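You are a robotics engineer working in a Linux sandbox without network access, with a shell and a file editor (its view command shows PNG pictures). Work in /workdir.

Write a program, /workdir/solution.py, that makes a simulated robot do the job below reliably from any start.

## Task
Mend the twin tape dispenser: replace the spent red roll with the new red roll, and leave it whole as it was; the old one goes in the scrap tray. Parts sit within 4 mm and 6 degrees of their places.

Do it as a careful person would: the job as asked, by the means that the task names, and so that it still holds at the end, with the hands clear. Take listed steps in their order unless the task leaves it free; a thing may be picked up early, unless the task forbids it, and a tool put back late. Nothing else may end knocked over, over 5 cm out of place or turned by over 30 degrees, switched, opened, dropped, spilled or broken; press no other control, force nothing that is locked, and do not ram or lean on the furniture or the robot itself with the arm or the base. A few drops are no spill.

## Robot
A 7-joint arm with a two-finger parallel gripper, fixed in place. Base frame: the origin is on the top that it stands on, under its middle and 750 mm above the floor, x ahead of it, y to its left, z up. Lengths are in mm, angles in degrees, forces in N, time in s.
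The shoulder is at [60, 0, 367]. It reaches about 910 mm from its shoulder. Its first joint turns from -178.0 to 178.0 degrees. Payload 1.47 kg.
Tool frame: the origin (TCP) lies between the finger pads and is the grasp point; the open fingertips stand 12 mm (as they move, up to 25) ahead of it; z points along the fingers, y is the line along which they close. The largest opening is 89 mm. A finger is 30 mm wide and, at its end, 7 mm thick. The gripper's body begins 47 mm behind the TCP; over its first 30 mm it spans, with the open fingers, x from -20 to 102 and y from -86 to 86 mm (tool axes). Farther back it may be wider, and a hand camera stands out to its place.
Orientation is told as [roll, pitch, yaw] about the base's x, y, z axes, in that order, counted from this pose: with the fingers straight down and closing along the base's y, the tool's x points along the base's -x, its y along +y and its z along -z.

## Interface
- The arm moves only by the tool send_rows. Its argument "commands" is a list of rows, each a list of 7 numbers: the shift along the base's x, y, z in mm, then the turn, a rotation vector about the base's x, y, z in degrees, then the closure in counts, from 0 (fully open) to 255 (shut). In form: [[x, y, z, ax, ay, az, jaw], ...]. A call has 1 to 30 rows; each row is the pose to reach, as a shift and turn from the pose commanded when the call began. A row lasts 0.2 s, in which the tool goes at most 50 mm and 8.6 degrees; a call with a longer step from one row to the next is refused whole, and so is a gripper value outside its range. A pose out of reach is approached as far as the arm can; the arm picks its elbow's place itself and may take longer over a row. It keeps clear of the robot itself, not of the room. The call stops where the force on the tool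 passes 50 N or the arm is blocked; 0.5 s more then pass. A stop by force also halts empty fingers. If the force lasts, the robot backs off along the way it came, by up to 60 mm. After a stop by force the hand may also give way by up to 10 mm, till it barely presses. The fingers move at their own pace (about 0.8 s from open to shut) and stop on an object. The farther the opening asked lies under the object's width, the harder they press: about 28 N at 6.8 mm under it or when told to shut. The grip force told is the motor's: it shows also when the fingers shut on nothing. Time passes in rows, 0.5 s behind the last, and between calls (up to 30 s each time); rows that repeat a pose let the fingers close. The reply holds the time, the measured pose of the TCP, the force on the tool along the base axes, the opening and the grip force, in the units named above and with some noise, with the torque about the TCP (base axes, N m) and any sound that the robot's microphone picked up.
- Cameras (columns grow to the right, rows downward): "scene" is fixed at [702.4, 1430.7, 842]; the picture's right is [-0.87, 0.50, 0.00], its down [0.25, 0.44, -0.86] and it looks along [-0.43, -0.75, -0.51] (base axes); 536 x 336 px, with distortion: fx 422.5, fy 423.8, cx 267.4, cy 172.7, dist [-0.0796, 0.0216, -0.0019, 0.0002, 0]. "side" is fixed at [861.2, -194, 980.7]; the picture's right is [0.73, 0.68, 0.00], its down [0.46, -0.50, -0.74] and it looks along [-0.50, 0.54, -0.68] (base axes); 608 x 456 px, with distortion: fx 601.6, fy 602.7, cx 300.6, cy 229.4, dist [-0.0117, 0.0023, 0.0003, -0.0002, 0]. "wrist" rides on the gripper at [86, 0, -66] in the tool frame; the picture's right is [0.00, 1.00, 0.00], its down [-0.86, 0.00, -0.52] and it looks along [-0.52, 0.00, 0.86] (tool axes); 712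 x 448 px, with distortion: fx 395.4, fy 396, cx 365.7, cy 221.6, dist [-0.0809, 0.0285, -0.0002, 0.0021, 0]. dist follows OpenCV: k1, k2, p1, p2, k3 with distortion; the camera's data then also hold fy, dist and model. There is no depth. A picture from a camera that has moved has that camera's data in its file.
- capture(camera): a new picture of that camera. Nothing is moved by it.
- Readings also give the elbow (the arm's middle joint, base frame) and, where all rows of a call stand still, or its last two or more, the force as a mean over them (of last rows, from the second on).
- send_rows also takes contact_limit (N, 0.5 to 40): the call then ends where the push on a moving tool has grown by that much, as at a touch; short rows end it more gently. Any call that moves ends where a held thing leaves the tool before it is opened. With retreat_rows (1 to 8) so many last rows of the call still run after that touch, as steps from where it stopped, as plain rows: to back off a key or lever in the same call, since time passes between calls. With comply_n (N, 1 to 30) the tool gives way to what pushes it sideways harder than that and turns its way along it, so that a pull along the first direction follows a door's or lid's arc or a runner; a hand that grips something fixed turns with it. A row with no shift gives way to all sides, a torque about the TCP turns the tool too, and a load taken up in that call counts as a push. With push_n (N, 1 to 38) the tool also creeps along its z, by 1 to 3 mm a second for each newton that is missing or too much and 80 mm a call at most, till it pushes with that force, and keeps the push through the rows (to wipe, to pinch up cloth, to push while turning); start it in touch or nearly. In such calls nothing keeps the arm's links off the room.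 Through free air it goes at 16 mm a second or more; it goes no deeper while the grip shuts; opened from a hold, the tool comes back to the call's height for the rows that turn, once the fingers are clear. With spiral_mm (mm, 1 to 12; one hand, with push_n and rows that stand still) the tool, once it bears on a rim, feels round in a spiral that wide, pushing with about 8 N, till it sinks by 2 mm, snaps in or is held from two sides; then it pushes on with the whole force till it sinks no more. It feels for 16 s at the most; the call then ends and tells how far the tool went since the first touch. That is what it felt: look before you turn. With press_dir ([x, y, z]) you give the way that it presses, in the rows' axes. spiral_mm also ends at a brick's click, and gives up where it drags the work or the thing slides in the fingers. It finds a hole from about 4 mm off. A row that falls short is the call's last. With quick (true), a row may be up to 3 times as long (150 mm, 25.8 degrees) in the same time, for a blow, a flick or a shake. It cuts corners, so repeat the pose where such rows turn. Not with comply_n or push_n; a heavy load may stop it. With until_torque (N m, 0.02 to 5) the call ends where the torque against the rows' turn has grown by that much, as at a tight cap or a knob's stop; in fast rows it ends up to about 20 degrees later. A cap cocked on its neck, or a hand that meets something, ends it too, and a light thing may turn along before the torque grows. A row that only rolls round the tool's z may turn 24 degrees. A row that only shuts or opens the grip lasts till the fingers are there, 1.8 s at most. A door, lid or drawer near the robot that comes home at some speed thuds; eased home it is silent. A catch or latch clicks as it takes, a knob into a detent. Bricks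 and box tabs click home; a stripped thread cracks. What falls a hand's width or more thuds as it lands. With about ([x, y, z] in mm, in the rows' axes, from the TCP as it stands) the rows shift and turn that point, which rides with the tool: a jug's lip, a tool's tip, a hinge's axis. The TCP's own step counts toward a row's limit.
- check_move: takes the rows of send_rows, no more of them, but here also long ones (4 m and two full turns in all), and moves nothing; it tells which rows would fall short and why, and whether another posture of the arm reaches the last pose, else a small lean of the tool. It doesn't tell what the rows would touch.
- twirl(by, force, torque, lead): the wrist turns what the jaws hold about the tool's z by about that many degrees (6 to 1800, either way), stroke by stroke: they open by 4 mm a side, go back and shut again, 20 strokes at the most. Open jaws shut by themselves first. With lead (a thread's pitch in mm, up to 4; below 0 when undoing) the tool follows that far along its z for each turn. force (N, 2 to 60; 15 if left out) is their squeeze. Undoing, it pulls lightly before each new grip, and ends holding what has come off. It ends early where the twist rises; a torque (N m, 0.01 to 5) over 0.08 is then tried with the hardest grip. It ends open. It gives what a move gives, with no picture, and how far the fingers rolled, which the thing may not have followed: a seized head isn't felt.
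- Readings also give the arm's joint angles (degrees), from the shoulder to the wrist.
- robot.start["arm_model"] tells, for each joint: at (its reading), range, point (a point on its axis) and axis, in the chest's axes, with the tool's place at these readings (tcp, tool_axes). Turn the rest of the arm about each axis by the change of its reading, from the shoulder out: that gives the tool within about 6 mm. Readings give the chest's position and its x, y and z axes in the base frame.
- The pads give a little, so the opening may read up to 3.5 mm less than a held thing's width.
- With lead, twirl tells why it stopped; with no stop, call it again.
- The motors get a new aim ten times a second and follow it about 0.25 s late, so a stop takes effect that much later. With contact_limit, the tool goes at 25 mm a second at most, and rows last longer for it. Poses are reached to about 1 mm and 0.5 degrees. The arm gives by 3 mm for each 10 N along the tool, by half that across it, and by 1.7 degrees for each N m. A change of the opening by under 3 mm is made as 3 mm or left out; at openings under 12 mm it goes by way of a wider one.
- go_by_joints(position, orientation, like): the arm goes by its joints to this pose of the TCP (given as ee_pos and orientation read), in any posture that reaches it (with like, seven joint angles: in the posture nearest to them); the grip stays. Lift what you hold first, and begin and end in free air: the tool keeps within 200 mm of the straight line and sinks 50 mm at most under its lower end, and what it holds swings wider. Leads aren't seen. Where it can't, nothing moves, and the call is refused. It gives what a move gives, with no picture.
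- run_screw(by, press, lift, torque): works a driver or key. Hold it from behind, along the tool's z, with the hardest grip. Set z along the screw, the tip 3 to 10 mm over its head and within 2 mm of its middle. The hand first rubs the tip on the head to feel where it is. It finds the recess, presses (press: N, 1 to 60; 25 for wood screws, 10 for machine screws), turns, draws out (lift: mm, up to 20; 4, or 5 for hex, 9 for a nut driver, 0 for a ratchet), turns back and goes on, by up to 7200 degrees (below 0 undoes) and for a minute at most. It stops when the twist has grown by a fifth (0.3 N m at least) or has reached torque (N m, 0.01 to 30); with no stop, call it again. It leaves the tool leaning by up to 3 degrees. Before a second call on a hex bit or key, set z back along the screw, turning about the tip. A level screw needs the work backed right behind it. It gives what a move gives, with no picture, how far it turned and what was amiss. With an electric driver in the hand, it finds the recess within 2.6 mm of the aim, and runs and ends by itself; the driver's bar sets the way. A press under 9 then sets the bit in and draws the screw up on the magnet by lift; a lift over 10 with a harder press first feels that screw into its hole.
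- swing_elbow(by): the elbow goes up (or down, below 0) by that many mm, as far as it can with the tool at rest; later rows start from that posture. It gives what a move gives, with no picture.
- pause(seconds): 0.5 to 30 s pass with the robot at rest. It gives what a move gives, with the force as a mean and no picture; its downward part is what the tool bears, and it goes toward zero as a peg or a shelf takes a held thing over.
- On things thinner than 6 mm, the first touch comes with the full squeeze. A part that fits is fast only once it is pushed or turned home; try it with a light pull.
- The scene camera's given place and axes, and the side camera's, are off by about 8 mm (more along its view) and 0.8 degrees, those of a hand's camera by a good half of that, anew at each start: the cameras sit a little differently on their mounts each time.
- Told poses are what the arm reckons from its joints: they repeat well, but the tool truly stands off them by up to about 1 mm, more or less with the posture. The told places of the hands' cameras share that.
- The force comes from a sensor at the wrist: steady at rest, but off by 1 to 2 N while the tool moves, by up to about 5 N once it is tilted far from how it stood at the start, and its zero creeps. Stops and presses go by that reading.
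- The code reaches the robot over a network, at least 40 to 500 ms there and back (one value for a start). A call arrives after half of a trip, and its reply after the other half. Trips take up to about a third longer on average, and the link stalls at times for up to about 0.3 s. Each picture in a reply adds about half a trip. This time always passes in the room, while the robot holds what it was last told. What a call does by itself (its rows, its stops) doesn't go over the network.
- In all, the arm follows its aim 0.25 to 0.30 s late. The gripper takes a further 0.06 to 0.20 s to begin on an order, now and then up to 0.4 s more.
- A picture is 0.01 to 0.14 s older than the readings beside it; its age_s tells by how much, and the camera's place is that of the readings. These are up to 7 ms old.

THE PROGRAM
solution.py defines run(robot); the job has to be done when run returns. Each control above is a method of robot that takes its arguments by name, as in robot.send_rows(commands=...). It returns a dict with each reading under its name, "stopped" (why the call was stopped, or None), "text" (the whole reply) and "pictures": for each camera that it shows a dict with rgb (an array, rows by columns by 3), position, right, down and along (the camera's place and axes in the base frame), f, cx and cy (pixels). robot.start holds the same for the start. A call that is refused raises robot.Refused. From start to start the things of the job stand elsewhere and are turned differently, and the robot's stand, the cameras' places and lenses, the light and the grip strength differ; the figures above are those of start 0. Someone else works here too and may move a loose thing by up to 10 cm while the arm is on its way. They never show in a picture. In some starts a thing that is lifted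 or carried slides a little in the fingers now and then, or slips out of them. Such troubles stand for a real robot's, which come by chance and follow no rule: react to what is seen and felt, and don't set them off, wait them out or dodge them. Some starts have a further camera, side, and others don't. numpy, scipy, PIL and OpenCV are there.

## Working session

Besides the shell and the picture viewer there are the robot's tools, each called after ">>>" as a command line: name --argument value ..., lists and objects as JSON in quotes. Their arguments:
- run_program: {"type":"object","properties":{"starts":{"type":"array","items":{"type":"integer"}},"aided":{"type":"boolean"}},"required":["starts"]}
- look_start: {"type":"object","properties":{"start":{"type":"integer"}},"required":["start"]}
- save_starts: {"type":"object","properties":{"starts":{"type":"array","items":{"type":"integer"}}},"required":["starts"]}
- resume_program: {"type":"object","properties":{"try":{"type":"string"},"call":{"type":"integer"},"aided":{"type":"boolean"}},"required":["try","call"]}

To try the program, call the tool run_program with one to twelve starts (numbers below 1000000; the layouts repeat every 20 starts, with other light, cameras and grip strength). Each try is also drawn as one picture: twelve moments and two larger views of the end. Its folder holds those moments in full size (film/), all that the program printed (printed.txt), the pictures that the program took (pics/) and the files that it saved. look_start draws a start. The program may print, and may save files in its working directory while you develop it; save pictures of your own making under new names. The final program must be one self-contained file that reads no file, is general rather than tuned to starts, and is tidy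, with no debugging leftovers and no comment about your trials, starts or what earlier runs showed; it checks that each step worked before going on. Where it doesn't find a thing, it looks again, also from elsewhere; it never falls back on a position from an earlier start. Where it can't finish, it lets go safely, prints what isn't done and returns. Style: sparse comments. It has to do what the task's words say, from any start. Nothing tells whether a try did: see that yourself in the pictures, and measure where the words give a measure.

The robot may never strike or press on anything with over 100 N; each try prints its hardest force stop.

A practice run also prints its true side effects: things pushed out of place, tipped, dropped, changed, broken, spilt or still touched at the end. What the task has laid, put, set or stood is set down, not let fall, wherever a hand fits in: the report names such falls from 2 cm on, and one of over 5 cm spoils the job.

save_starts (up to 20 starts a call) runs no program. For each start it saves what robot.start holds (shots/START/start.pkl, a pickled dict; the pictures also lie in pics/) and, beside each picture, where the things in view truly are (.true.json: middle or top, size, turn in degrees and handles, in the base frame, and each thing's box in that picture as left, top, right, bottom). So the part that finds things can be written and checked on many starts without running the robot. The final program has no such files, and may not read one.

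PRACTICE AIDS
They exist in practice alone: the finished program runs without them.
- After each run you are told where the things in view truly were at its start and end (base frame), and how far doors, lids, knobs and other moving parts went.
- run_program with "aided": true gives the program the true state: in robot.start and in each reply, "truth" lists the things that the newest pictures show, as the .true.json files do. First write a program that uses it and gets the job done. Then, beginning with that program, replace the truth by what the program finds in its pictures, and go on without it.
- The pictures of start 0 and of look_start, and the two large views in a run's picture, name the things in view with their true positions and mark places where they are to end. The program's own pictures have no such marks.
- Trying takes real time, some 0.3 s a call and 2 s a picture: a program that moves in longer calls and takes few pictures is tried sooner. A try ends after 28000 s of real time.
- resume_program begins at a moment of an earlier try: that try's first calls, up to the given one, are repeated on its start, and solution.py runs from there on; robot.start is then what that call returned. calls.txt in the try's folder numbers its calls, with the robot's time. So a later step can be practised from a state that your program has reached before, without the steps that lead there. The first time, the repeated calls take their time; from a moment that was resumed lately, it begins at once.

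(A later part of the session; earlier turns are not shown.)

```bash
cd /workdir && cat dev/src/a_head.py dev/src/d_arm.py
```

```text
"""Replace the spent red roll of the twin tape dispenser.

Bench frame: origin under the dispenser's middle, X along the axles toward the tray, Y to the back.
A hand pose is told by az, the side that its camera is on, and lean (above 0 the camera is on top).
"""
from collections import namedtuple
from itertools import product
from operator import attrgetter

import cv2
import numpy as np
from scipy.optimize import least_squares
from scipy.spatial.transform import Rotation

X, Y, UP = np.eye(3)
FINGERS_DOWN = np.diag([-1.0, 1.0, -1.0])
HALF_TURN = np.diag([-1.0, -1.0, 1.0])
FULL_OPENING = 88.9


class Trouble(Exception):
    """A step did not work."""


def turn(vector):
    return Rotation.from_rotvec(np.asarray(vector, float), degrees=True).as_matrix()


def turn_vector(R):
    return Rotation.from_matrix(R).as_rotvec(degrees=True)


def wrap(angle):
    return (angle + 180) % 360 - 180


def unit(v):
    return v / np.maximum(np.linalg.norm(v, axis=-1, keepdims=True), 1e-9)


def bearing(v):
    return np.degrees(np.arctan2(v[1], v[0]))


def elevation(v):
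    return np.degrees(np.arcsin(np.clip(v[2], -1, 1)))


def aim(az, lean=0.0):
    return turn(UP * (az - 180)) @ turn(Y * lean) @ FINGERS_DOWN


def pointing(az, rise):
    """Axes whose z has this bearing and elevation."""
    return turn(UP * az) @ turn(Y * (90 - rise))


def fingertip(opening):
    """How far the fingertips stand ahead of the TCP."""
    return np.interp(opening, [0, 20, 40, 55, 70, 89], [25, 25.3, 24.2, 22.1, 18.5, 12])


# ---------------------------------------------------------------- arm

class Kinematics:
    """The arm's model, used to choose postures that keep the elbow up and the joints off their ends."""

    def __init__(self, start):
        model = start["arm_model"]
        chest, origin = np.array(start["chest axes"]).T, np.array(start["chest position"])
        self.zero, self.range = np.array(model["at"]), np.array(model["range"])
        self.points = np.array(model["point"]) @ chest.T + origin
        self.axes = unit(np.array(model["axis"]) @ chest.T)
        self.tcp, self.tool = chest @ model["tcp"] + origin, chest @ np.array(model["tool_axes"]).T

    def forward(self, q):
        """The hand's place and axes, and the Jacobian."""
        R, t, axes, points = np.eye(3), np.zeros(3), [], []
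        for axis, point, T in zip(self.axes, self.points, turn(self.axes * (q - self.zero)[:, None])):
            axes.append(R @ axis)
            points.append(R @ point + t)
            R, t = R @ T, t + R @ (point - T @ point)
        p, axes = R @ self.tcp + t, np.array(axes)
        return p, R @ self.tool, np.vstack([np.radians(np.cross(axes, p - np.array(points)).T), 4 * axes.T])

    def inverse(self, p, R, q, kept=None):
        """Joint angles near q that reach a pose, with one joint kept if wished, or None."""
        q, free = np.array(q, float), [i for i in range(7) if i != kept]
        for _ in range(80):
            p1, R1, J = self.forward(q)
            error = np.r_[p - p1, 4 * turn_vector(R @ R1.T)]
            if np.linalg.norm(error) < 0.05:
                return q
            J = J[:, free]
            step = J.T @ np.linalg.solve(J @ J.T + 0.01 * np.eye(6), error)
            q[free] += step * min(1, 8 / np.abs(step).max())
        return None

    def posture(self, p, R):
        """The cost of the best joint angles for a pose, infinite if there are none, and the angles."""
        heading = bearing(p - R[:, 2] * 247 - self.points[0])
        spin, middle = wrap(heading - bearing(R[:, 1]) - 90), self.range.mean(axis=1)
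        best_cost, best = np.inf, None
        for third in (0, 10, -10, 20, -20, 30, -30, 45, -45):
            for wrist in (50, -30):
                if best_cost <= abs(third):
                    return best_cost, best
                q = self.inverse(p, R, [heading, 20, third, 110, 0, wrist, spin], kept=2)
                if q is None:
                    continue
                q = wrap(q - middle) + middle
                room = np.minimum(q - self.range[:, 0], self.range[:, 1] - q)
                cost = (abs(third) + 4 * max(0, 20 - room[6]) + 2 * max(0, abs(q[4]) - 95)
                        + 5 * max(0, q[3] - 165) + 80 * (q[5] < 5))
                if room.min() > 1 and cost < best_cost:
                    best_cost, best = cost, q
        return best_cost, best

    def legs(self, q0, q1, depth=0):
        """Postures on the way to q1, close enough together for the hand to go nearly straight."""
        path = np.array([self.forward(q)[0] for q in np.linspace(q0, q1, 11)])
        off = path - np.linspace(path[0], path[-1], 11)
        straight = min(path[0, 2], path[-1, 2]) - path[:, 2].min() < 10 and off[:, 2].min() > -25
        if depth > 2 or straight and np.linalg.norm(off, axis=1).max() < 50 and np.abs(q1 - q0).max() < 140:
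            return [q1]
        halfway = (q0 + q1) / 2
        q = self.inverse((path[0] + path[-1]) / 2, self.forward(halfway)[1], halfway)
        if q is None or (q < self.range[:, 0]).any() or (q > self.range[:, 1]).any():
            q = halfway
        return self.legs(q0, q, depth + 1) + self.legs(q, q1, depth + 1)


class Arm:
    """Moves and feels. p and R are the pose commanded; pos and rot are the pose read."""

    def __init__(self, robot):
        self.robot, self.kinematics = robot, Kinematics(robot.start)
        self.jaw, self.holding, self.heard = 0, None, ""
        self.read(robot.start)
        self.p, self.R = self.pos, self.rot

    def read(self, reply):
        self.pos, self.force = np.array(reply["ee_pos"], float), np.array(reply["ft_force"], float)
        self.rot = Rotation.from_euler("xyz", reply["orientation"], degrees=True).as_matrix() @ FINGERS_DOWN
        self.width, self.joints = reply["grip_width"], np.array(reply["joint angles"], float)
        self.heard += "".join(line for line in reply["text"].splitlines() if line.startswith("heard"))
        if self.holding and self.width < self.holding - 5:
            self.holding = None
            self.halt("the part slipped out of the fingers")
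        return reply

    def halt(self, why):
        self.p, self.R = self.pos, self.rot
        raise Trouble(why)

    def row(self, p, R):
        return [*map(float, p - self.p), *map(float, turn_vector(R @ self.R.T)), self.jaw]

    def move(self, p, R=None, step=40, limit=None):
        """Go straight to a pose. With a limit, stop at a touch of that force and tell if one came."""
        R = self.R if R is None else R
        start, R0, rotation = self.p, self.R, turn_vector(R @ self.R.T)
        count = int(max(np.linalg.norm(p - start) / step, np.linalg.norm(rotation) / 7.5)) + 1
        poses = [(start + (p - start) * k, turn(rotation * k) @ R0) for k in np.linspace(0, 1, count + 1)[1:]]
        guard = {"contact_limit": limit} if limit else {}
        for i in range(0, count, 30):
            part = poses[i:i + 30]
            reply = self.read(self.robot.send_rows(commands=[self.row(*pose) for pose in part], **guard))
            if limit and "changed by as much" in (reply["stopped"] or ""):
                way = unit(p - start)
                self.p = self.p + way * ((self.pos - self.p) @ way)
                return True
            if reply["stopped"] or "out of reach" in reply["text"]:
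                self.halt(reply["stopped"] or "a pose is out of reach")
            self.p, self.R = part[-1]
        return False

    def shift(self, by, **how):
        return self.move(self.p + by, **how)

    def feel(self, p, step=2):
        """Creep to a place; true if something was touched on the way."""
        return self.shift(p - self.pos, step=step, limit=3.5)

    def retreat(self):
        """Draw the hand up and back, and toward the middle of its range if it is at a limit."""
        back = UP * 20 - self.R[:, 2] * 20
        try:
            self.shift(back, step=12)
        except Trouble:
            self.shift(back + unit(self.p * [1, 1, 0]) * np.sign(450 - np.hypot(*self.p[:2])) * 30, step=12)

    def reaches(self, p, R):
        text = self.robot.check_move(commands=[self.row(self.p, R), self.row(p, R)])["text"]
        return "every row is in reach" in text or "another posture of the arm reaches" in text

    def swing(self, q, p, R):
        """Go to a pose by the joints; false if the arm refused and went straight instead."""
        angles = Rotation.from_matrix(R @ FINGERS_DOWN).as_euler("xyz", degrees=True)
        try:
            reply = self.read(self.robot.go_by_joints(position=p.tolist(), orientation=angles.tolist(), like=q.tolist()))
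        except self.robot.Refused:
            if self.move(p, R, step=5, limit=10):
                self.halt("the hand met something on its way")
            return False
        if reply["stopped"]:
            self.halt(reply["stopped"])
        self.p, self.R = p, R
        return True

    def open(self, width):
        self.holding = None
        self.jaw = int(np.clip(round(255 * (1 - width / FULL_OPENING)), 0, 255))
        self.read(self.robot.send_rows(commands=[self.row(self.p, self.R)]))

    def shut_on(self, width):
        self.open(0)
        if -2.5 < self.width - width < 4.5:
            self.holding = self.width
        return bool(self.holding)

    def press(self, until, depth):
        """Push down in small steps, giving way sideways, till a sound is heard or depth is used up."""
        start = self.pos[2]
        for _ in range(18):
            if until in self.heard or self.force[2] > 40 or start - self.pos[2] > depth:
                break
            try:
                self.shift(np.r_[np.clip(self.force[:2] * 0.12, -0.8, 0.8), -1.6], step=0.41)
            except Trouble:
                if until not in self.heard:
                    raise
        if until not in self.heard:
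            self.read(self.robot.pause(seconds=2))
        self.move(np.r_[self.p[:2], max(self.p[2], self.pos[2])])
        return until in self.heard

    def pull_free(self):
        """Pull the held part out of its catch; true if it came."""
        home, idle = self.p, self.force[2]
        for steps, step in ((6, 1.7), (1, 14)):
            for _ in range(steps):
                self.shift(UP * step)
                if "pop" in self.heard:
                    return True
            if self.force[2] > idle - 4:
                return True
            self.move(home, step=2)
        return False
```

```bash
cd /workdir && cat dev/src/e_bench.py
```

```text
# ---------------------------------------------------------------- finding, taking and putting

class Grip(namedtuple("Grip", "cost p R opening width then")):
    def dearer(self, by):
        return self._replace(cost=self.cost + by)


COST = attrgetter("cost")
AXES = np.array([pointing(az, rise) for rise in range(-90, 91, 22) for az in
                 np.linspace(0, 360, 1 + int(16 * np.cos(np.radians(rise))), endpoint=False)])
SPINS = turn(np.outer(np.arange(0, 180, 15), UP))
TIPPED = (SPINS[:, None] @ turn(np.outer((0, -35, 35), X))).reshape(-1, 3, 3)
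FACES = (SPINS[:6, None] @ Rotation.create_group("O").as_matrix()).reshape(-1, 3, 3)
MOUNT_VIEWS = [((0, -96, 160), 90, 0), ((0, -70, 145), 60, 25), ((0, -40, 155), 0, 0),
               ((0, -10, 160), -90, -20), ((0, 0, 160), -90, 0)]
OVERVIEWS = [((-90, 20, 290), -90), ((-40, 50, 280), 0), ((130, 10, 290), -90),
             ((270, 10, 230), 0, 30), ((60, -10, 260), 60), ((-60, 130, 280), -30)]


class Bench:
    """What is known of the things on the bench, and the skills to find and move them."""

    def __init__(self, robot):
        self.robot, self.arm = robot, Arm(robot)
        self.white, self.mount = None, np.zeros(6)
        self.dispenser, self.tray = Thing("dispenser", DISPENSER), Thing("tray", TRAY)
        self.hood, self.clip = Thing("hood", HOOD), Thing("clip", CLIP)
        self.spent, self.new = Thing("spent roll", SPENT_ROLL + SPOOL), Thing("new roll", NEW_ROLL)
        self.spool = Thing("spool", SPOOL)
        green_roll, green_clip = Thing("green roll", GREEN_ROLL), Thing("green clip", CLIP)
        self.seats = {self.hood: (HANDLE_SEAT, np.eye(3)), self.clip: (CLIP_SEAT, np.eye(3)),
                      self.spent: (AXLE_SEAT, pointing(180, 0)), green_roll: ((31, 20, 54), pointing(180, 0)),
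                      green_clip: ((31, 20, 74), np.eye(3))}
        self.things = [self.dispenser, self.tray, self.new, self.spool, *self.seats]
        self.room = [Thing("stand", ROBOT_STAND, np.zeros(3))]
        self.frame = None
        self.held = self.in_hand = self.source = None
        self.tried = []

    def aim(self, az, lean=0.0):
        return self.dispenser.R @ aim(az, lean)

    def others(self, *things):
        if self.held:
            self.held.p, self.held.R = self.arm.pos + self.arm.rot @ self.in_hand.p, self.arm.rot @ self.in_hand.R
        return [t for t in self.things if t.p is not None and t not in things]

    def look(self):
        picture = self.robot.capture(camera="wrist")["pictures"]["wrist"]
        if self.white is None and self.frame:
            self.white = white_of(picture["rgb"])
        fingers = Thing("fingers", finger_shape(self.arm.width), self.arm.pos, self.arm.rot)
        return View(picture, self.white, self.mount, [fingers, self.room[0]])

    def clearance(self, points, p, R, but=None):
        points = p + points @ R.T
        return min(t.gap(points) for t in self.others(self.held, but) + self.room)

    def route(self, p, R, levels, margin):
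        """A swing toward a pose that starts and ends at least at these levels; None if it is not free."""
        arm, kinematics = self.arm, self.arm.kinematics
        points = hand_cloud(arm.width)
        if self.held:
            points = np.vstack([points, self.in_hand.p + cloud(self.held.shape) @ self.in_hand.R.T])
        start, end = (np.r_[q[:2], max(q[2], level)] for q, level in zip((arm.p, p), levels))
        if min(self.clearance(points, start, arm.R), self.clearance(points, end, R)) < margin:
            return None
        q0, q1 = kinematics.inverse(start, arm.R, arm.joints), kinematics.posture(end, R)[1]
        if q0 is None or q1 is None:
            return None
        legs = [q0] + kinematics.legs(q0, q1)
        way = [q for a, b in zip(legs, legs[1:]) for q in np.linspace(a, b, 9)[1:]]
        free = all(self.clearance(points, *kinematics.forward(q)[:2]) >= margin for q in way)
        return (start, end, legs) if free else None

    def travel(self, p, R, detours=3):
        """Go to a pose, over everything that is in the way. A held part is carried as low as may be."""
        arm = self.arm
        levels = min(arm.p[2], p[2]) + np.arange(0, 300, 20)
        for top in levels:
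            if route := self.route(p, R, (top, top), 12):
                break
        else:
            raise Trouble("there is no free way for the hand")
        if self.held:
            lower = (self.route(p, R, (top, low), 18) for low in levels if p[2] - 20 < low < top)
            route = next(filter(None, lower), route)
        start, end, legs = route
        if start[2] > arm.p[2]:
            arm.move(start, step=25)
        for q in legs[1:-1]:
            if not arm.swing(q, *arm.kinematics.forward(q)[:2]):
                if not detours:
                    raise Trouble("the arm finds no way")
                return self.travel(p, R, detours - 1)
        arm.swing(legs[-1], end, R)
        if end[2] > p[2] and arm.move(p, step=5, limit=5):
            raise Trouble("the hand met something on its way down")

    def view_from(self, place, az, lean=0):
        self.travel(self.dispenser.at(*place), self.aim(az, lean))
        return self.look()

    def set_dispenser(self, p, R):
        self.dispenser.p, self.dispenser.R = np.r_[p[:2], 0], turn(UP * bearing(R[:, 0]))
        for thing, (place, axes) in self.seats.items():
            thing.p, thing.R = self.dispenser.at(*place), self.dispenser.R @ axes

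    def guess_dispenser(self):
        """Find the dispenser roughly with the fixed cameras, or else by a sweep of the hand's."""
        views = [View(self.robot.capture(camera=name)["pictures"][name]) for name in self.robot.start["pictures"]]
        for heading in (60, 20, -20, -60, 100, None):
            merit, p, yaw = survey(views)
            if merit > 0.08:
                self.set_dispenser(p, turn(UP * yaw))
                self.frame = self.dispenser.moved(self.dispenser.p)
                return
            if heading is not None:
                self.travel(turn(UP * heading) @ [430, 0, 420], aim(heading + 60))
                views.append(self.look())
        raise Trouble("the dispenser is not to be seen")

    def find_dispenser(self):
        shape = DISPENSER_SHUT if self.hood in self.seats else DISPENSER
        offsets = np.insert(np.mgrid[-96:97:16, -96:97:16].reshape(2, -1).T, 2, 0, axis=1)
        for place in ((20, -10, 300), (-50, 40, 330), (70, -60, 330)):
            views, others = [self.view_from(place, -90)], [self.held] if self.held else []
            guess = search(Thing("", shape), views, others, self.dispenser.p + offsets,
                           turn(np.outer(range(-24, 25, 8), UP)) @ self.dispenser.R, [8, 8, 0, 0, 0, 5])
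            found, share = fit(self.dispenser.moved(guess.p, guess.R), views, others, [10, 10, 0.1, 0.1, 0.1, 8], 16)
            if share > 0.6:
                return self.set_dispenser(found.p, found.R)
        raise Trouble("the dispenser's marks are not to be seen")

    def calibrate(self):
        """Measure how the camera sits on the hand, from the dispenser's marks seen from all round."""
        views = [self.view_from(*pose) for pose in MOUNT_VIEWS]
        found, share = fit(self.dispenser, views, [], [6, 6, 0.3, 0.1, 0.1, 2], 30, calibrate=True)
        if share < 0.7:
            self.mount[:] = 0
            raise Trouble("the views of the dispenser disagree")
        self.set_dispenser(found.p, found.R)
        self.frame = self.dispenser.moved(self.dispenser.p)
        self.room[1:] = [Thing("ground", GROUND, self.frame.p, self.frame.R),
                         Thing("leaflet", LEAFLET_ROOM, self.frame.at(0, 140, 0), self.frame.R @ turn(X * -24))]

    def check_dispenser(self, view):
        """Follow the dispenser's small slides; false if it is not where it was."""
        found, share = fit(self.dispenser, [view], self.others(self.dispenser, self.hood), [1.5, 1.5, 0.05, 0.02, 0.02, 1], 10)
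        if view.camera()[1][2, 2] > -0.7:  # a grazing view is too vague to correct by
            return share > 0.4 and np.linalg.norm(found.p - self.dispenser.p) < 4
        if share > 0.5:
            self.set_dispenser(found.p, found.R)
        return share > 0.5

    def measure_dispenser(self):
        for _ in range(2):
            view = self.view_from((0, 0, 170), -90)
            if self.check_dispenser(view):
                return view
            self.find_dispenser()
        raise Trouble("the dispenser does not stay put")

    def measure_tray(self):
        guess = self.tray if self.tray.p is not None else self.tray.moved(self.dispenser.at(*TRAY_PLACE), self.dispenser.R)
        offsets = np.insert(np.mgrid[-96:97:24, -96:97:24].reshape(2, -1).T, 2, 0, axis=1)
        for height, az in ((210, -90), (300, -60)):
            self.travel(guess.at(0, 10, height), self.aim(az))
            views, others = [self.look()], self.others(self.tray)
            rough = search(guess, views, others, guess.p + offsets, SPINS[:1] @ guess.R, [10, 10, 0, 0, 0, 10])
            for start in (guess, rough):
                found, share = fit(start, views, others, [5, 5, 0.1, 0.1, 0.1, 5], 16)
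                if share > 0.45 and likeness(found, views, others) > 0.85:
                    self.tray.p, self.tray.R = found.p, found.R
                    return
        raise Trouble("the tray is not to be seen")

    def over_tray(self, thing):
        return (np.abs((thing.p - self.tray.p) @ self.tray.R)[:2] < [42, 62]).all()

    def plausible(self, find):
        """Whether a find is at a likely height, is no drawing on the leaflet and, if the hood, is upright."""
        upright = find.shape is not HOOD or find.axis[2] > 0.8
        return upright and -6 < find.squared().bottom < 95 and self.room[-1].gap(find.p[None]) > 0

    def spot(self, thing, views):
        """Look for a thing in some views, first where it was; gives the merit of the find, or 0."""
        others = self.others(thing)
        opaque = [t for t in others if t is not self.hood]
        turns = TIPPED if thing is self.hood else FACES if thing is self.clip else AXES

        def guesses():
            if thing.p is not None:
                yield thing
                yield search(thing, views, others, thing.p[None], np.tile(thing.R, (10, 1, 1)), [6, 6, 3, 14, 14, 14])
            for view in views:
                origin = view.camera()[0]
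                for ray in patches(thing, view, opaque):
                    places = origin + np.outer((np.arange(10, 130, 13) - origin[2]) / ray[2], ray)
                    if (np.abs((places[2] - self.frame.at(50, 60, 0)) @ self.frame.R) < [400, 200, 99]).all():
                        found = search(thing, views, others, places, turns, [4, 4, 5, 10, 10, 10])
                        yield found
                        if thing.shape[-1] is SPOOL[-1]:
                            yield found.moved(found.p, found.R @ turn(X * 180))

        best_merit, best = 0.62 - 0.05 * len(views), None
        for count, guess in enumerate(guesses()):
            found, merit = match(guess, views, others, [4, 4, 3, 6, 6, 6], 10)
            if merit > best_merit and self.plausible(found):
                best_merit, best = merit, found
            if best_merit > (0.75, 0.68, 1)[min(count, 2)]:
                break
        if best is None:
            return 0
        if thing in (self.hood, self.clip) and (best.R * thing.R)[:, :2].sum() < 0:
            best.R = best.R @ HALF_TURN
        for rest, tilt in ((best.squared(), 0.02), (best, 1)):
            levels = [TRAY_FLOOR] if self.over_tray(rest) else [0, BOARD_TOP] + [WELL_RIM] * (thing is self.new)
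            level = min(levels, key=lambda z: abs(z - rest.bottom))
            if abs(level - rest.bottom) < 7:
                rest = rest.moved(rest.p + UP * (level - rest.bottom))
                found, merit = match(rest, views, others, [3, 3, 0.02, tilt, tilt, 3], 6)
                if merit > 0.55 * best_merit:
                    best = found
                    break
        thing.p, thing.R = best.p, best.R
        return best_merit

    def views_of(self, p, az):
        """Two pictures of a place from above, taken side by side; none if there is no room."""
        points, posture = hand_cloud(self.arm.width), self.arm.kinematics.posture
        for lean, swerve in product((0, -18, -35), (0, 45, -45, 90, -90, 135, -135, 180)):
            R = self.aim(az + swerve, lean)
            places = [p + R @ [15, side, min(-115, p[2] - 150)] for side in (-35, 35)]
            if all(self.clearance(points, q, R) > 15 and posture(q, R)[0] < 80 for q in places):
                return [self.travel(q, R) or self.look() for q in places]
        return []

    def inspect(self, thing, az):
        """Look closely at the place where a thing was, from a second side too if in doubt."""
        p, R, views = thing.p, thing.R, []
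        for side in (az, 0 if az else -90):
            thing.p, thing.R = p, R
            views += self.views_of(p, side)
            merit = self.spot(thing, views) if views else 0
            if merit > 0.75:
                break
        return merit

    def find(self, thing, az=0):
        """Measure a loose thing from close by, after a search of the bench if it is not there."""
        overviews = iter(OVERVIEWS)
        for _ in range(5):
            was = thing.p
            if was is not None and self.inspect(thing, az):
                if np.linalg.norm((thing.p - was)[:2]) < 45:
                    return
                continue
            if not any(self.spot(thing, [self.view_from(*pose)]) for pose in overviews):
                break
        raise Trouble(f"the {thing.name} is not to be seen")

    def choose(self, thing, grips):
        """The cheapest grip that has room, is in reach and has not been tried, or None."""
        rated, clouds = [], {}
        for grip in grips:
            if grip.opening not in clouds:
                clouds[grip.opening] = hand_cloud(grip.opening)
            points = clouds[grip.opening]
            tips = points[:, 2] > -5
            body = self.clearance(points[~tips], grip.p, grip.R, thing)
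            room = min(body - 4, self.clearance(points[tips], grip.p, grip.R, thing))
            repeats = sum(np.linalg.norm(grip.p - p) < 15 and np.linalg.norm(turn_vector(grip.R @ R.T)) < 25
                          for p, R in self.tried)
            if room > -3 and repeats < 3:
                rated.append(grip.dearer(20 * max(0, 1.5 - room) + max(0, 25 - body) + 40 * repeats))
        rated = [g.dearer(0.4 * self.arm.kinematics.posture(g.p, g.R)[0]) for g in sorted(rated, key=COST)[:25]]
        for grip in sorted(rated, key=COST):
            if grip.cost < np.inf and self.arm.reaches(grip.p - UP * 5, grip.R):
                return grip
        return None

    def drag_clear(self, thing):
        """Draw a thing away from what hems it in, with the fingertips on its top."""
        arm = self.arm
        ways = turn(np.outer(range(0, 360, 15), UP)) @ X
        low = np.r_[thing.p[:2], thing.bottom + 12]
        free = np.minimum(cast(self.others(thing) + self.room, low, ways)[0], 100) @ ways
        way = unit(free + 200 * unit((self.frame.at(90, 20, 0) - low) * [1, 1, 0]))
        points = thing.p + cloud(thing.shape[:2]) @ thing.R.T
        top = points[points[:, 2] > points[:, 2].max() - 1].mean(axis=0) + way * 4
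        touches = []
        for az, (lean, edge) in product(range(0, 360, 45), ((0, 0), (25, -15))):
            R = aim(bearing(way) + az, lean)
            touches.append(Grip(lean + az % 180 / 9, top - R @ [edge, 0, fingertip(0)], R, 0, 0, None))
        if not (touch := self.choose(thing, touches)):
            return
        arm.open(0)
        self.travel(touch.p + UP * 25, touch.R)
        if arm.feel(touch.p - UP * 5):
            arm.shift(UP * -1)
            arm.shift(way * 22, step=2, limit=8)
        arm.shift(UP * 25, step=5)

    def take(self, thing, grips):
        """Grasp a thing at its known pose by the best of grips(thing), after a last look from close by."""
        arm = self.arm
        grip = self.choose(thing, grips(thing))
        if not grip:
            if thing not in self.seats:
                self.drag_clear(thing)
            raise Trouble(f"there is no room to take the {thing.name}")
        self.tried.append((grip.p, grip.R))
        back = UP * 18 - grip.R[:, 2] * 20
        arm.open(grip.opening)
        self.travel(grip.p + back, grip.R)
        view, was, axes = self.look(), thing.p, grip.R.T @ thing.R
        if thing in self.seats:
            if not self.check_dispenser(view):
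                raise Trouble("the dispenser has moved")
        else:
            found, merit = match(thing, [view], self.others(thing), [3, 3, 0.3, 0.3, 0.3, 3], 14)
            if merit < 0.4 or np.linalg.norm(found.p - was) > 5:
                raise Trouble(f"the {thing.name} has moved")
            shift, sight = found.p - was, unit(was - view.camera()[0])
            thing.p = was + (shift - sight * (shift @ sight)) * [1, 1, 0]
        p = grip.p + thing.p - was
        arm.shift(thing.p - was - (back - UP * back[2]) * 0.3)
        if arm.feel(p, step=3):
            if np.linalg.norm(arm.pos - p) > 3.5:
                raise Trouble(f"the fingers met something before the {thing.name}")
            arm.shift(UP * 0.7)
        arm.heard, pos = "", arm.pos
        if not arm.shut_on(grip.width):
            arm.open(grip.opening)
            raise Trouble(f"the fingers missed the {thing.name}")
        self.held, self.in_hand = thing, thing.moved((thing.p - pos) @ grip.R * [1, 0, 1], axes)
        self.source = thing.p, grip.R
        self.tried.pop()
        return grip

    def check_hold(self, view, play=(3, 0.1, 5, 0.5, 2, 0.5)):
        """Measure how far the held thing has slid in the fingers."""
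        others, rot = self.others(self.held), self.arm.rot
        best_merit, upright = 0.1, aim(bearing(rot[:, 1]) + 90)
        for sag in (0, 6, 12):
            found, merit = match(self.held.moved(self.held.p - UP * sag), [view], others, play, 20, upright)
            merit *= 1 - sag / 100
            if merit > best_merit:
                best_merit, self.in_hand = merit, found.moved((found.p - self.arm.pos) @ rot, rot.T @ found.R)
            if best_merit > 0.7:
                break

    def hand_for(self, centre, R):
        return centre - R @ self.in_hand.p

    def rest_at(self, place, R):
        """Where the held thing's middle is when it rests on a place, with the hand's axes at R."""
        return place - UP * self.in_hand.moved(np.zeros(3), R @ self.in_hand.R).bottom

    def release(self, spare=10):
        arm = self.arm
        self.others()
        self.held = None
        arm.open(arm.width + spare)
        arm.shift(UP * 12 - arm.R[:, 2] * 28, step=12)

    def lower_onto(self, place, R, play=(3, 0.1, 5, 0.5, 2, 0.5)):
        """Set the held thing on a place, still holding it; false if something else is there."""
        self.travel(self.hand_for(self.rest_at(place, R), R) + UP * 35, R)
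        self.check_hold(self.look(), play)
        p = self.hand_for(self.rest_at(place, R), R)
        self.arm.move(np.r_[p[:2], self.arm.p[2]])
        return self.arm.feel(p - UP * 12) and self.arm.pos[2] - p[2] < 8

    def feel_in(self, centre, slack, pattern):
        """Lower the held thing to its seat, feeling round where it stops too high; true if it got in."""
        arm = self.arm
        p, pattern, offset = self.hand_for(centre, arm.R), iter(pattern), np.zeros(3)
        for _ in range(14):
            arm.shift(np.r_[(p + offset - arm.pos)[:2], 0])
            idle, arm.heard = arm.force, ""
            arm.feel(p + offset - UP * 3)
            if arm.pos[2] - p[2] < slack:
                return True
            push = (arm.force - idle) * [1, 1, 0]
            arm.shift(UP * 5)
            if np.linalg.norm(push) > 1.5:
                offset = offset + unit(push) * 1.1
            elif (step := next(pattern, None)) is not None:
                offset = self.dispenser.R @ [*step, 0]
            else:
                break
        return False

    def insert(self, hover, slack, pattern):
        """Insert the held thing. hover() brings it over its seat, measures anew and gives the seat."""
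        if not any(self.feel_in(hover(), slack, pattern[:count]) for count in (2, 4, None)):
            raise Trouble(f"the {self.held.name} does not go in")

    def press_on(self, top, az, opening):
        """Press a part home with the fingertips, at a point on its top."""
        arm, p = self.arm, top + UP * fingertip(opening)
        arm.open(opening)
        self.travel(p + UP * 22, self.aim(az))
        arm.heard = ""
        snapped = arm.feel(p - UP * 10) and arm.press("snap", 9)
        arm.shift(UP * 30)
        return snapped or "snap" in arm.heard

    def recover(self):
        """Put back whatever is held and bring the hand clear."""
        arm = self.arm
        if self.held and not arm.holding:
            self.others()
            p, home = self.held.p, self.source[0]
            self.held.p = home if np.linalg.norm((p - home)[:2]) < 25 else np.r_[p[:2], 25]
            self.held = None
            arm.open(30)
            arm.read(self.robot.pause(seconds=1.5))
        if self.held:
            p, R = self.source
            arm.shift(UP * 30, step=8)
            self.travel(self.hand_for(p, R) + UP * 35, R)
            arm.feel(self.hand_for(p, R) - UP * 25)
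            self.release()
        elif arm.p[2] < 150:
            arm.retreat()
```

```bash
cd /workdir && cat dev/src/f_job.py
```

```text
# ---------------------------------------------------------------- the job

def fixed_grip(thing, place, R, opening, width, cost=0):
    return Grip(cost, thing.at(*place), thing.R @ R, opening, width, None)


def grips_across(thing, centre, width, opening, depth, rises, leans, skew=8):
    """Grips over a round thing's diameter, after which its axis can be tipped to one of the rises.

    A rise is the axis's angle from the camera's side up. Each grip's `then` holds the rise that it
    serves and the lean of the hand that gives it, which lies within leans.
    """
    axis = thing.axis
    for az in bearing(axis) + np.arange(0, 360, 15):
        flat = aim(az)
        askew = abs(np.degrees(np.arcsin(axis @ flat[:, 1])))
        rise = np.degrees(np.arctan2(axis[2], axis @ flat[:, 0]))
        for wanted in rises if askew < skew else ():
            change = wrap(wanted - rise)
            for lean in {0, 15, -15, 30, -38, 57, -round(change)}:
                if -38 <= lean <= 57 and leans[0] <= lean + change <= leans[1]:
                    R = aim(az, lean)
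                    aside = np.clip(0.7 * (lean if abs(lean) > abs(lean + change) else lean + change), -10, 10)
                    p = centre - R[:, 2] * (fingertip(width) - depth) + R[:, 0] * aside
                    cost = 1.5 * askew + 0.3 * abs(lean) + 0.5 * abs(lean + change)
                    yield Grip(cost, p, R, opening, width, (wanted, lean + change))


def preferring(grips, heading, weight=0.1):
    return [g.dearer(weight * abs(wrap(bearing(g.R[:, 1]) + 90 - heading))) for g in grips]


def cross_pattern(*steps):
    return [(side * x, side * y) for x, y in steps for side in (1, -1)]


SLIDES_DOWN = (0.05, 0.05, 6, 0.1, 0.1, 0.1)
CLIP_GRIP, CLIP_HEADING = (19.6, 0, 30.4), 25
CLIP_SIDES = [(sign * axis, width, centre) for sign in (1, -1)
              for axis, width, centre in ((X, 49, (0, 0, 4)), (Y, 18, (17, 0, 4)), (UP, 33, (19, 0, 0.6)))]


class Job(Bench):
    @property
    def yaw(self):
        return bearing(self.dispenser.R[:, 0])

    def survey_bench(self):
        self.arm.open(FULL_OPENING)
        if self.arm.p[2] < 320:
            self.arm.move(np.r_[self.arm.p[:2], 320])
        self.guess_dispenser()
        self.find_dispenser()
        self.calibrate()
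        self.measure_tray()
        self.find(self.new)

    def unseat(self, thing, grips):
        """Take a part off the dispenser, or from where it fell."""
        if thing in self.seats:
            self.measure_dispenser()
        else:
            self.find(thing)
        self.take(thing, grips)
        if not self.arm.pull_free():
            self.release()
            raise Trouble(f"the {thing.name} does not come off")
        self.seats.pop(thing, None)

    @staticmethod
    def hood_grips(hood):
        return [fixed_grip(hood, (0, 0, 18.2), aim(-90), 30, 10)]

    def clip_grips(self, clip):
        """Grips by the bar's sides, from which the clip can be both seated and stood on its end."""
        return [fixed_grip(clip.moved(clip.p, clip.R @ flip), CLIP_GRIP, aim(0, -30), 34, 18, cost)
                for flip, cost in ((np.eye(3), 0), (HALF_TURN, 100))]

    def park(self, spots, R, play):
        for x, y in spots:
            if self.lower_onto(self.frame.at(x, y, 0), R, play):
                return self.release(16)
        raise Trouble(f"there is no free place for the {self.held.name}")

    def park_hood(self):
        self.unseat(self.hood, self.hood_grips)
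        self.arm.shift(UP * 60, step=12)
        self.park(HOOD_SPOTS, self.aim(-90), SLIDES_DOWN)

    def park_clip(self):
        if self.clip not in self.seats:
            self.right_clip()
        self.unseat(self.clip, self.clip_grips)
        self.arm.shift(UP * 30, step=12)
        self.park(CLIP_SPOTS, self.aim(CLIP_HEADING, 60), (4, 0.1, 4, 0.1, 1, 0.1))

    def put_in_tray(self, y, R, spare=10):
        self.arm.shift(UP * 25, step=8)
        if not self.lower_onto(self.tray.at(0, y, TRAY_FLOOR), R):
            raise Trouble("there is something in the way in the tray")
        self.release(spare)

    def righting_grips(self, clip):
        """Grips on a fallen clip. Each one's `then` holds the hand's axes for setting it down in the tray."""
        standing = self.tray.R @ aim(65, 60) @ aim(0, -30).T
        for flip, (side, width, centre), lean in product((np.eye(3), HALF_TURN), CLIP_SIDES, range(-30, 61, 30)):
            end = clip.moved(clip.p, clip.R @ flip)
            if abs(end.R[2] @ side) > 0.35:
                continue
            R = aim(bearing(end.R @ side) + 90, lean)
            p = end.at(*centre) - R[:, 2] * (fingertip(width) - 6)
            p += UP * max(0, clip.bottom + 1.5 - (p + cloud(finger_shape(width)) @ R.T)[:, 2].min())
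            lying = self.tray.R @ turn(UP * (90 - bearing(end.R[:, 0]))) @ end.squared().R
            turned = [(100, turn(UP * angle) @ standing) for angle in (90, 180, 270)]
            for cost, axes in [(0, standing), *turned, (200, lying)]:
                change, rest = axes @ end.R.T, end.moved(np.zeros(3), axes)
                p_end = self.tray.at(0, TRAY_MIDDLE, TRAY_FLOOR - rest.bottom) + change @ (p - clip.p)
                R_end = change @ R
                if R_end[2, 2] < -0.4 and R_end[2, 0] > -0.6 and abs(R_end[2, 1]) < 0.4:
                    if self.clearance(hand_cloud(width + 16), p_end, R_end, clip) > 0.5:
                        cost += 0.2 * abs(lean) + 0.4 * self.arm.kinematics.posture(p_end, R_end)[0]
                        yield Grip(cost, p, R, width + 14, width, R_end)

    def right_clip(self):
        """Find the loose clip; if it has fallen, tip and turn it till its bar can be taken."""
        for _ in range(5):
            self.find(self.clip, -60)
            if self.choose(self.clip, self.clip_grips(self.clip)):
                return
            self.put_in_tray(TRAY_MIDDLE, self.take(self.clip, self.righting_grips).then, 16)
        raise Trouble("the clip does not stay on its end")

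    def stands_in_tray(self, roll):
        """Whether a roll stands on its rim in the tray's front half, with the flange to the front."""
        x, y, _ = (roll.p - self.tray.p) @ self.tray.R
        return abs(x) < 14 and -36 < y < -8 and roll.axis @ self.tray.R[:, 1] < -0.9 and abs(roll.axis[2]) < 0.22

    def stand_in_tray(self, roll):
        rim = roll.shape[0]
        width = 2 * rim.hi[0]

        def grips(roll):
            if roll in self.seats:
                clear_of_back_wall = roll.p + self.dispenser.R @ [0, -1.8, fingertip(width) - 10]
                return [Grip(0, clear_of_back_wall, self.aim(0), 41, width, (180, 0))]
            centre = roll.at(*(rim.lo + rim.hi) / 2)
            return preferring(grips_across(roll, centre, width, width + 10, 5.5, (0, 180), (-35, 35)), self.yaw + 55)

        rise, lean = self.take(roll, grips).then
        self.seats.pop(roll, None)
        self.put_in_tray(TRAY_FRONT, self.tray.R @ aim(90 if rise else -90, lean))

    def bring_to_stand(self, roll, az):
        for _ in range(3):
            if roll not in self.seats:
                self.find(roll, az)
                if self.stands_in_tray(roll):
                    return
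                if np.linalg.norm(roll.p - self.dispenser.at(*AXLE_SEAT)) < 4 and roll.axis @ self.dispenser.R[:, 0] < -0.98:
                    self.seats[roll] = AXLE_SEAT, pointing(180, 0)
                    if roll is self.new:
                        return
            if roll in self.seats:
                self.measure_dispenser()
            self.stand_in_tray(roll)
        raise Trouble(f"the {roll.name} does not stay on its rim")

    def free_spool(self):
        """Hold the spent roll flange up and push its axle against the tray's floor."""
        arm, roll = self.arm, self.spent
        if roll.shape is SPENT_ROLL:
            return

        def grips(roll):
            R = aim(bearing(roll.axis), -38)
            return [Grip(0, roll.p - R[:, 2] * (fingertip(37) - 4.5) + R[:, 0] * 5.5, R, 48, 36.8, None)]

        self.bring_to_stand(roll, -90)
        self.take(roll, grips)
        arm.shift(UP * 30, step=12)
        if not self.lower_onto(self.tray.at(0, TRAY_BACK, TRAY_FLOOR), self.tray.R @ aim(65, 52)):
            self.others()
            if roll.p[2] > TRAY_FLOOR + 20:
                raise Trouble("there is something in the way in the tray")
        self.others()
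        if roll.p[2] > TRAY_FLOOR + 20:
            arm.press("pop", 4)
            arm.feel(arm.pos - UP * 16, step=1.5)
            self.others()
        if roll.p[2] > TRAY_FLOOR + 19:
            raise Trouble("the spent roll does not come off the spool")
        self.release(8)
        roll.shape, roll.p, roll.R = SPENT_ROLL, np.r_[roll.p[:2], TRAY_FLOOR + 9.5], np.eye(3)
        self.spool.p, self.spool.R = roll.p + UP * 14.5, np.eye(3)

    def flat_grips(self, roll):
        width = 2 * roll.shape[0].hi[0]
        return preferring(grips_across(roll, roll.p, width, width + 18, 5.5, (90, -90), (-15, 55), 24), self.yaw)

    def lies_over_well(self):
        x, y, z = (self.new.p - self.dispenser.at(*OVER_WELL)) @ self.dispenser.R
        return abs(x - 1) < 4.5 and abs(y) < 7 and abs(z) < 3 and abs(self.new.axis[2]) > 0.99

    def lay_new_roll(self):
        """Lay the new roll across the empty well, so that the axle can pass through it."""
        for _ in range(4):
            self.find(self.new)
            if self.lies_over_well():
                return
            _, lean = self.take(self.new, self.flat_grips).then
            self.arm.shift(UP * 20, step=12)
            if not self.lower_onto(self.dispenser.at(*OVER_WELL) - UP * 9.5, self.aim(0, lean)):
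                raise Trouble("there is something in the way on the dispenser")
            self.release(12)
            self.new.p, self.new.R = self.dispenser.at(*OVER_WELL), np.eye(3)
        raise Trouble("the new roll does not lie flat over the well")

    def find_spool(self):
        """Measure how the spool leans in the spent roll, or else look for it."""
        roll, spool = self.spent, self.spool
        if np.linalg.norm(spool.p - roll.p) < 20 and (views := self.views_of(spool.p, 0)):
            roll.p = fit(roll, views, self.others(roll), [3, 3, 0.02, 0.02, 0.02, 0.02], 8)[0].p
            standing = spool.moved(roll.p + UP * 13.5, np.eye(3))
            found, merit = match(standing, views, self.others(spool), [0.8, 0.8, 1, 10, 10, 1])
            if merit > 0.62:
                spool.p, spool.R = found.p, found.R
                return
        self.find(spool)

    def fit_spool(self):
        """Drop the spool into the new roll and press it home."""
        arm, roll, spool = self.arm, self.new, self.spool
        if roll.shape is not NEW_ROLL:
            return

        def grips(spool):
            both = [g.dearer(-depth) for depth in (2, 7)
                    for g in grips_across(spool, spool.at(0, 0, 12.2), 30, 42, depth, (90,), (-10, 55), 6)]
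            return preferring(both, self.yaw)

        def hover():
            R = self.aim(0, lean)
            self.travel(self.hand_for(roll.p + UP * 55, R), R)
            view = self.look()
            self.check_hold(view, SLIDES_DOWN if abs(lean) < 10 else (3, 0.1, 3, 0.1, 1, 0.1))
            found, share = fit(roll, [view], self.others(roll), [2, 2, 0.1, 0.3, 0.3, 0.3], 12)
            if share < 0.5:
                raise Trouble("the new roll has moved")
            roll.p = found.p
            return roll.p

        if np.linalg.norm(spool.p - roll.p) > 12:
            self.lay_new_roll()
            self.find_spool()
            if spool.axis[2] < 0.7 and not self.choose(spool, grips(spool)):
                self.bring_to_stand(spool, -90)
            _, lean = self.take(spool, grips).then
            arm.shift(spool.axis * 12 * (spool.axis[2] > 0.7) + UP * 12, step=6)
            self.insert(hover, 11, cross_pattern((2.5, 0), (0, 2.5)))
            self.release(12)
            spool.p, spool.R = roll.p + UP * 3, np.eye(3)
        self.find(roll)
        if not self.press_on(roll.p + UP * 18, 0, 9):
            self.find(spool)
            raise Trouble("the spool does not click into the new roll")
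        roll.shape, roll.R, spool.p = NEW_ROLL + SPOOL, np.eye(3), None

    def seat_roll(self):
        """Stand the new roll on its rim, take it by its faces and lower its axle into the slots."""
        roll = self.new

        def grips(roll):
            return [Grip(0, roll.p + UP * 42.3, aim(bearing(roll.axis) + 90), 33, 18.8, None)]

        self.bring_to_stand(roll, 0)
        if roll in self.seats:
            return
        self.take(roll, grips)
        self.arm.shift(UP * 30, step=12)
        self.insert(lambda: self.hover_over(AXLE_SEAT, self.aim(-90), 50, (0.7, 0.1, 6, 0.3, 0.1, 0.3)),
                    4, cross_pattern((0, 1.5), (0, 3), (2, 0), (0, 4.5)))
        self.release()
        roll.p, roll.R = self.dispenser.at(*AXLE_SEAT), pointing(self.yaw + 180, 0)
        view = self.measure_dispenser()
        found, merit = match(Thing("", NEW_ROLL, roll.p, roll.R), [view], self.others(roll), [3] * 6, 10)
        if merit < 0.4 or np.linalg.norm(found.p - roll.p) > 4.5:
            raise Trouble("the new roll does not sit in its slots")
        self.seats[roll] = AXLE_SEAT, pointing(180, 0)

    def hover_over(self, seat, R, height, play):
        """Bring the held thing over its seat, and measure both it and the dispenser there."""
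        for _ in range(2):
            self.travel(self.hand_for(self.dispenser.at(*seat), R) + UP * height, R)
            view = self.look()
            self.check_hold(view, play)
            if self.check_dispenser(view):
                return self.dispenser.at(*seat)
            self.find_dispenser()
        raise Trouble("the dispenser does not stay put")

    def click_in(self, seat, top):
        """Press the held part till it snaps in, if need be with the fingertips on its top after."""
        thing = self.held
        snapped = self.arm.press("snap", 5.5)
        self.release(16)
        if not snapped and not self.press_on(self.dispenser.at(*seat) + UP * top, -90, 0):
            raise Trouble(f"the {thing.name} does not click in")
        self.seats[thing] = seat, np.eye(3)

    def refit_clip(self):
        self.right_clip()
        self.take(self.clip, self.clip_grips)
        self.arm.shift(UP * 30, step=12)
        self.insert(lambda: self.hover_over(CLIP_SEAT, self.aim(0, -30), 48, (2, 0.1, 2, 0.1, 0.5, 0.1)),
                    4, cross_pattern((1.5, 0), (3, 0), (0, 2), (4.5, 0)))
        self.click_in(CLIP_SEAT, 17)

    def scrap_spent_roll(self):
        """See that the spent roll lies in the tray, and put it there if it does not."""
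        roll = self.spent
        self.measure_tray()
        for _ in range(3):
            self.find(roll)
            if self.over_tray(roll) and roll.bottom < TRAY_FLOOR + 4:
                return
            _, lean = self.take(roll, self.flat_grips).then
            self.put_in_tray(TRAY_BACK, self.tray.R @ aim(90, lean))
        raise Trouble("the spent roll does not stay in the tray")

    def refit_hood(self):
        self.measure_dispenser()
        self.find(self.hood)
        if self.hood.axis[2] < 0.997:
            self.park_hood()
            self.find(self.hood)
        self.take(self.hood, self.hood_grips)
        self.insert(lambda: self.hover_over(HANDLE_SEAT, self.aim(-90), 66, SLIDES_DOWN),
                    3.4, cross_pattern((1.2, 0), (0, 1.4), (1.2, 1.4), (1.2, -1.4), (2.4, 0), (0, 2.8)))
        self.click_in(HANDLE_SEAT, 8)

    def step_back(self):
        self.travel(self.dispenser.at(0, 0, 260), self.aim(-90))


def attempt(job, step):
    """Do a step, recovering and trying anew after trouble; gives the last trouble, or None."""
    problem = None
    for _ in range(8):
        try:
            if problem:
                job.recover()
            step()
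            return None
        except (Trouble, job.robot.Refused) as trouble:
            print(f"{step.__name__}: {trouble}")
            problem = trouble
    return problem


def run(robot):
    job = Job(robot)
    steps = [("find the things", job.survey_bench),
             ("take off the hood", job.park_hood),
             ("take off the clip", job.park_clip),
             ("take the spent roll off its spool", job.free_spool),
             ("click the new roll onto the spool", job.fit_spool),
             ("seat the new roll", job.seat_roll),
             ("put the clip back", job.refit_clip),
             ("leave the spent roll in the tray", job.scrap_spent_roll),
             ("put the hood back", job.refit_hood),
             ("bring the hand clear", job.step_back)]
    for done, (_, step) in enumerate(steps):
        problem = attempt(job, step)
        if problem:
            attempt(job, job.recover)
            print(f"Stopped, since {problem}. Not done: {'; '.join(name for name, _ in steps[done:])}.")
            return
    print("The new red roll is in, clip and hood are back on, and the spent roll is in the tray.")
```

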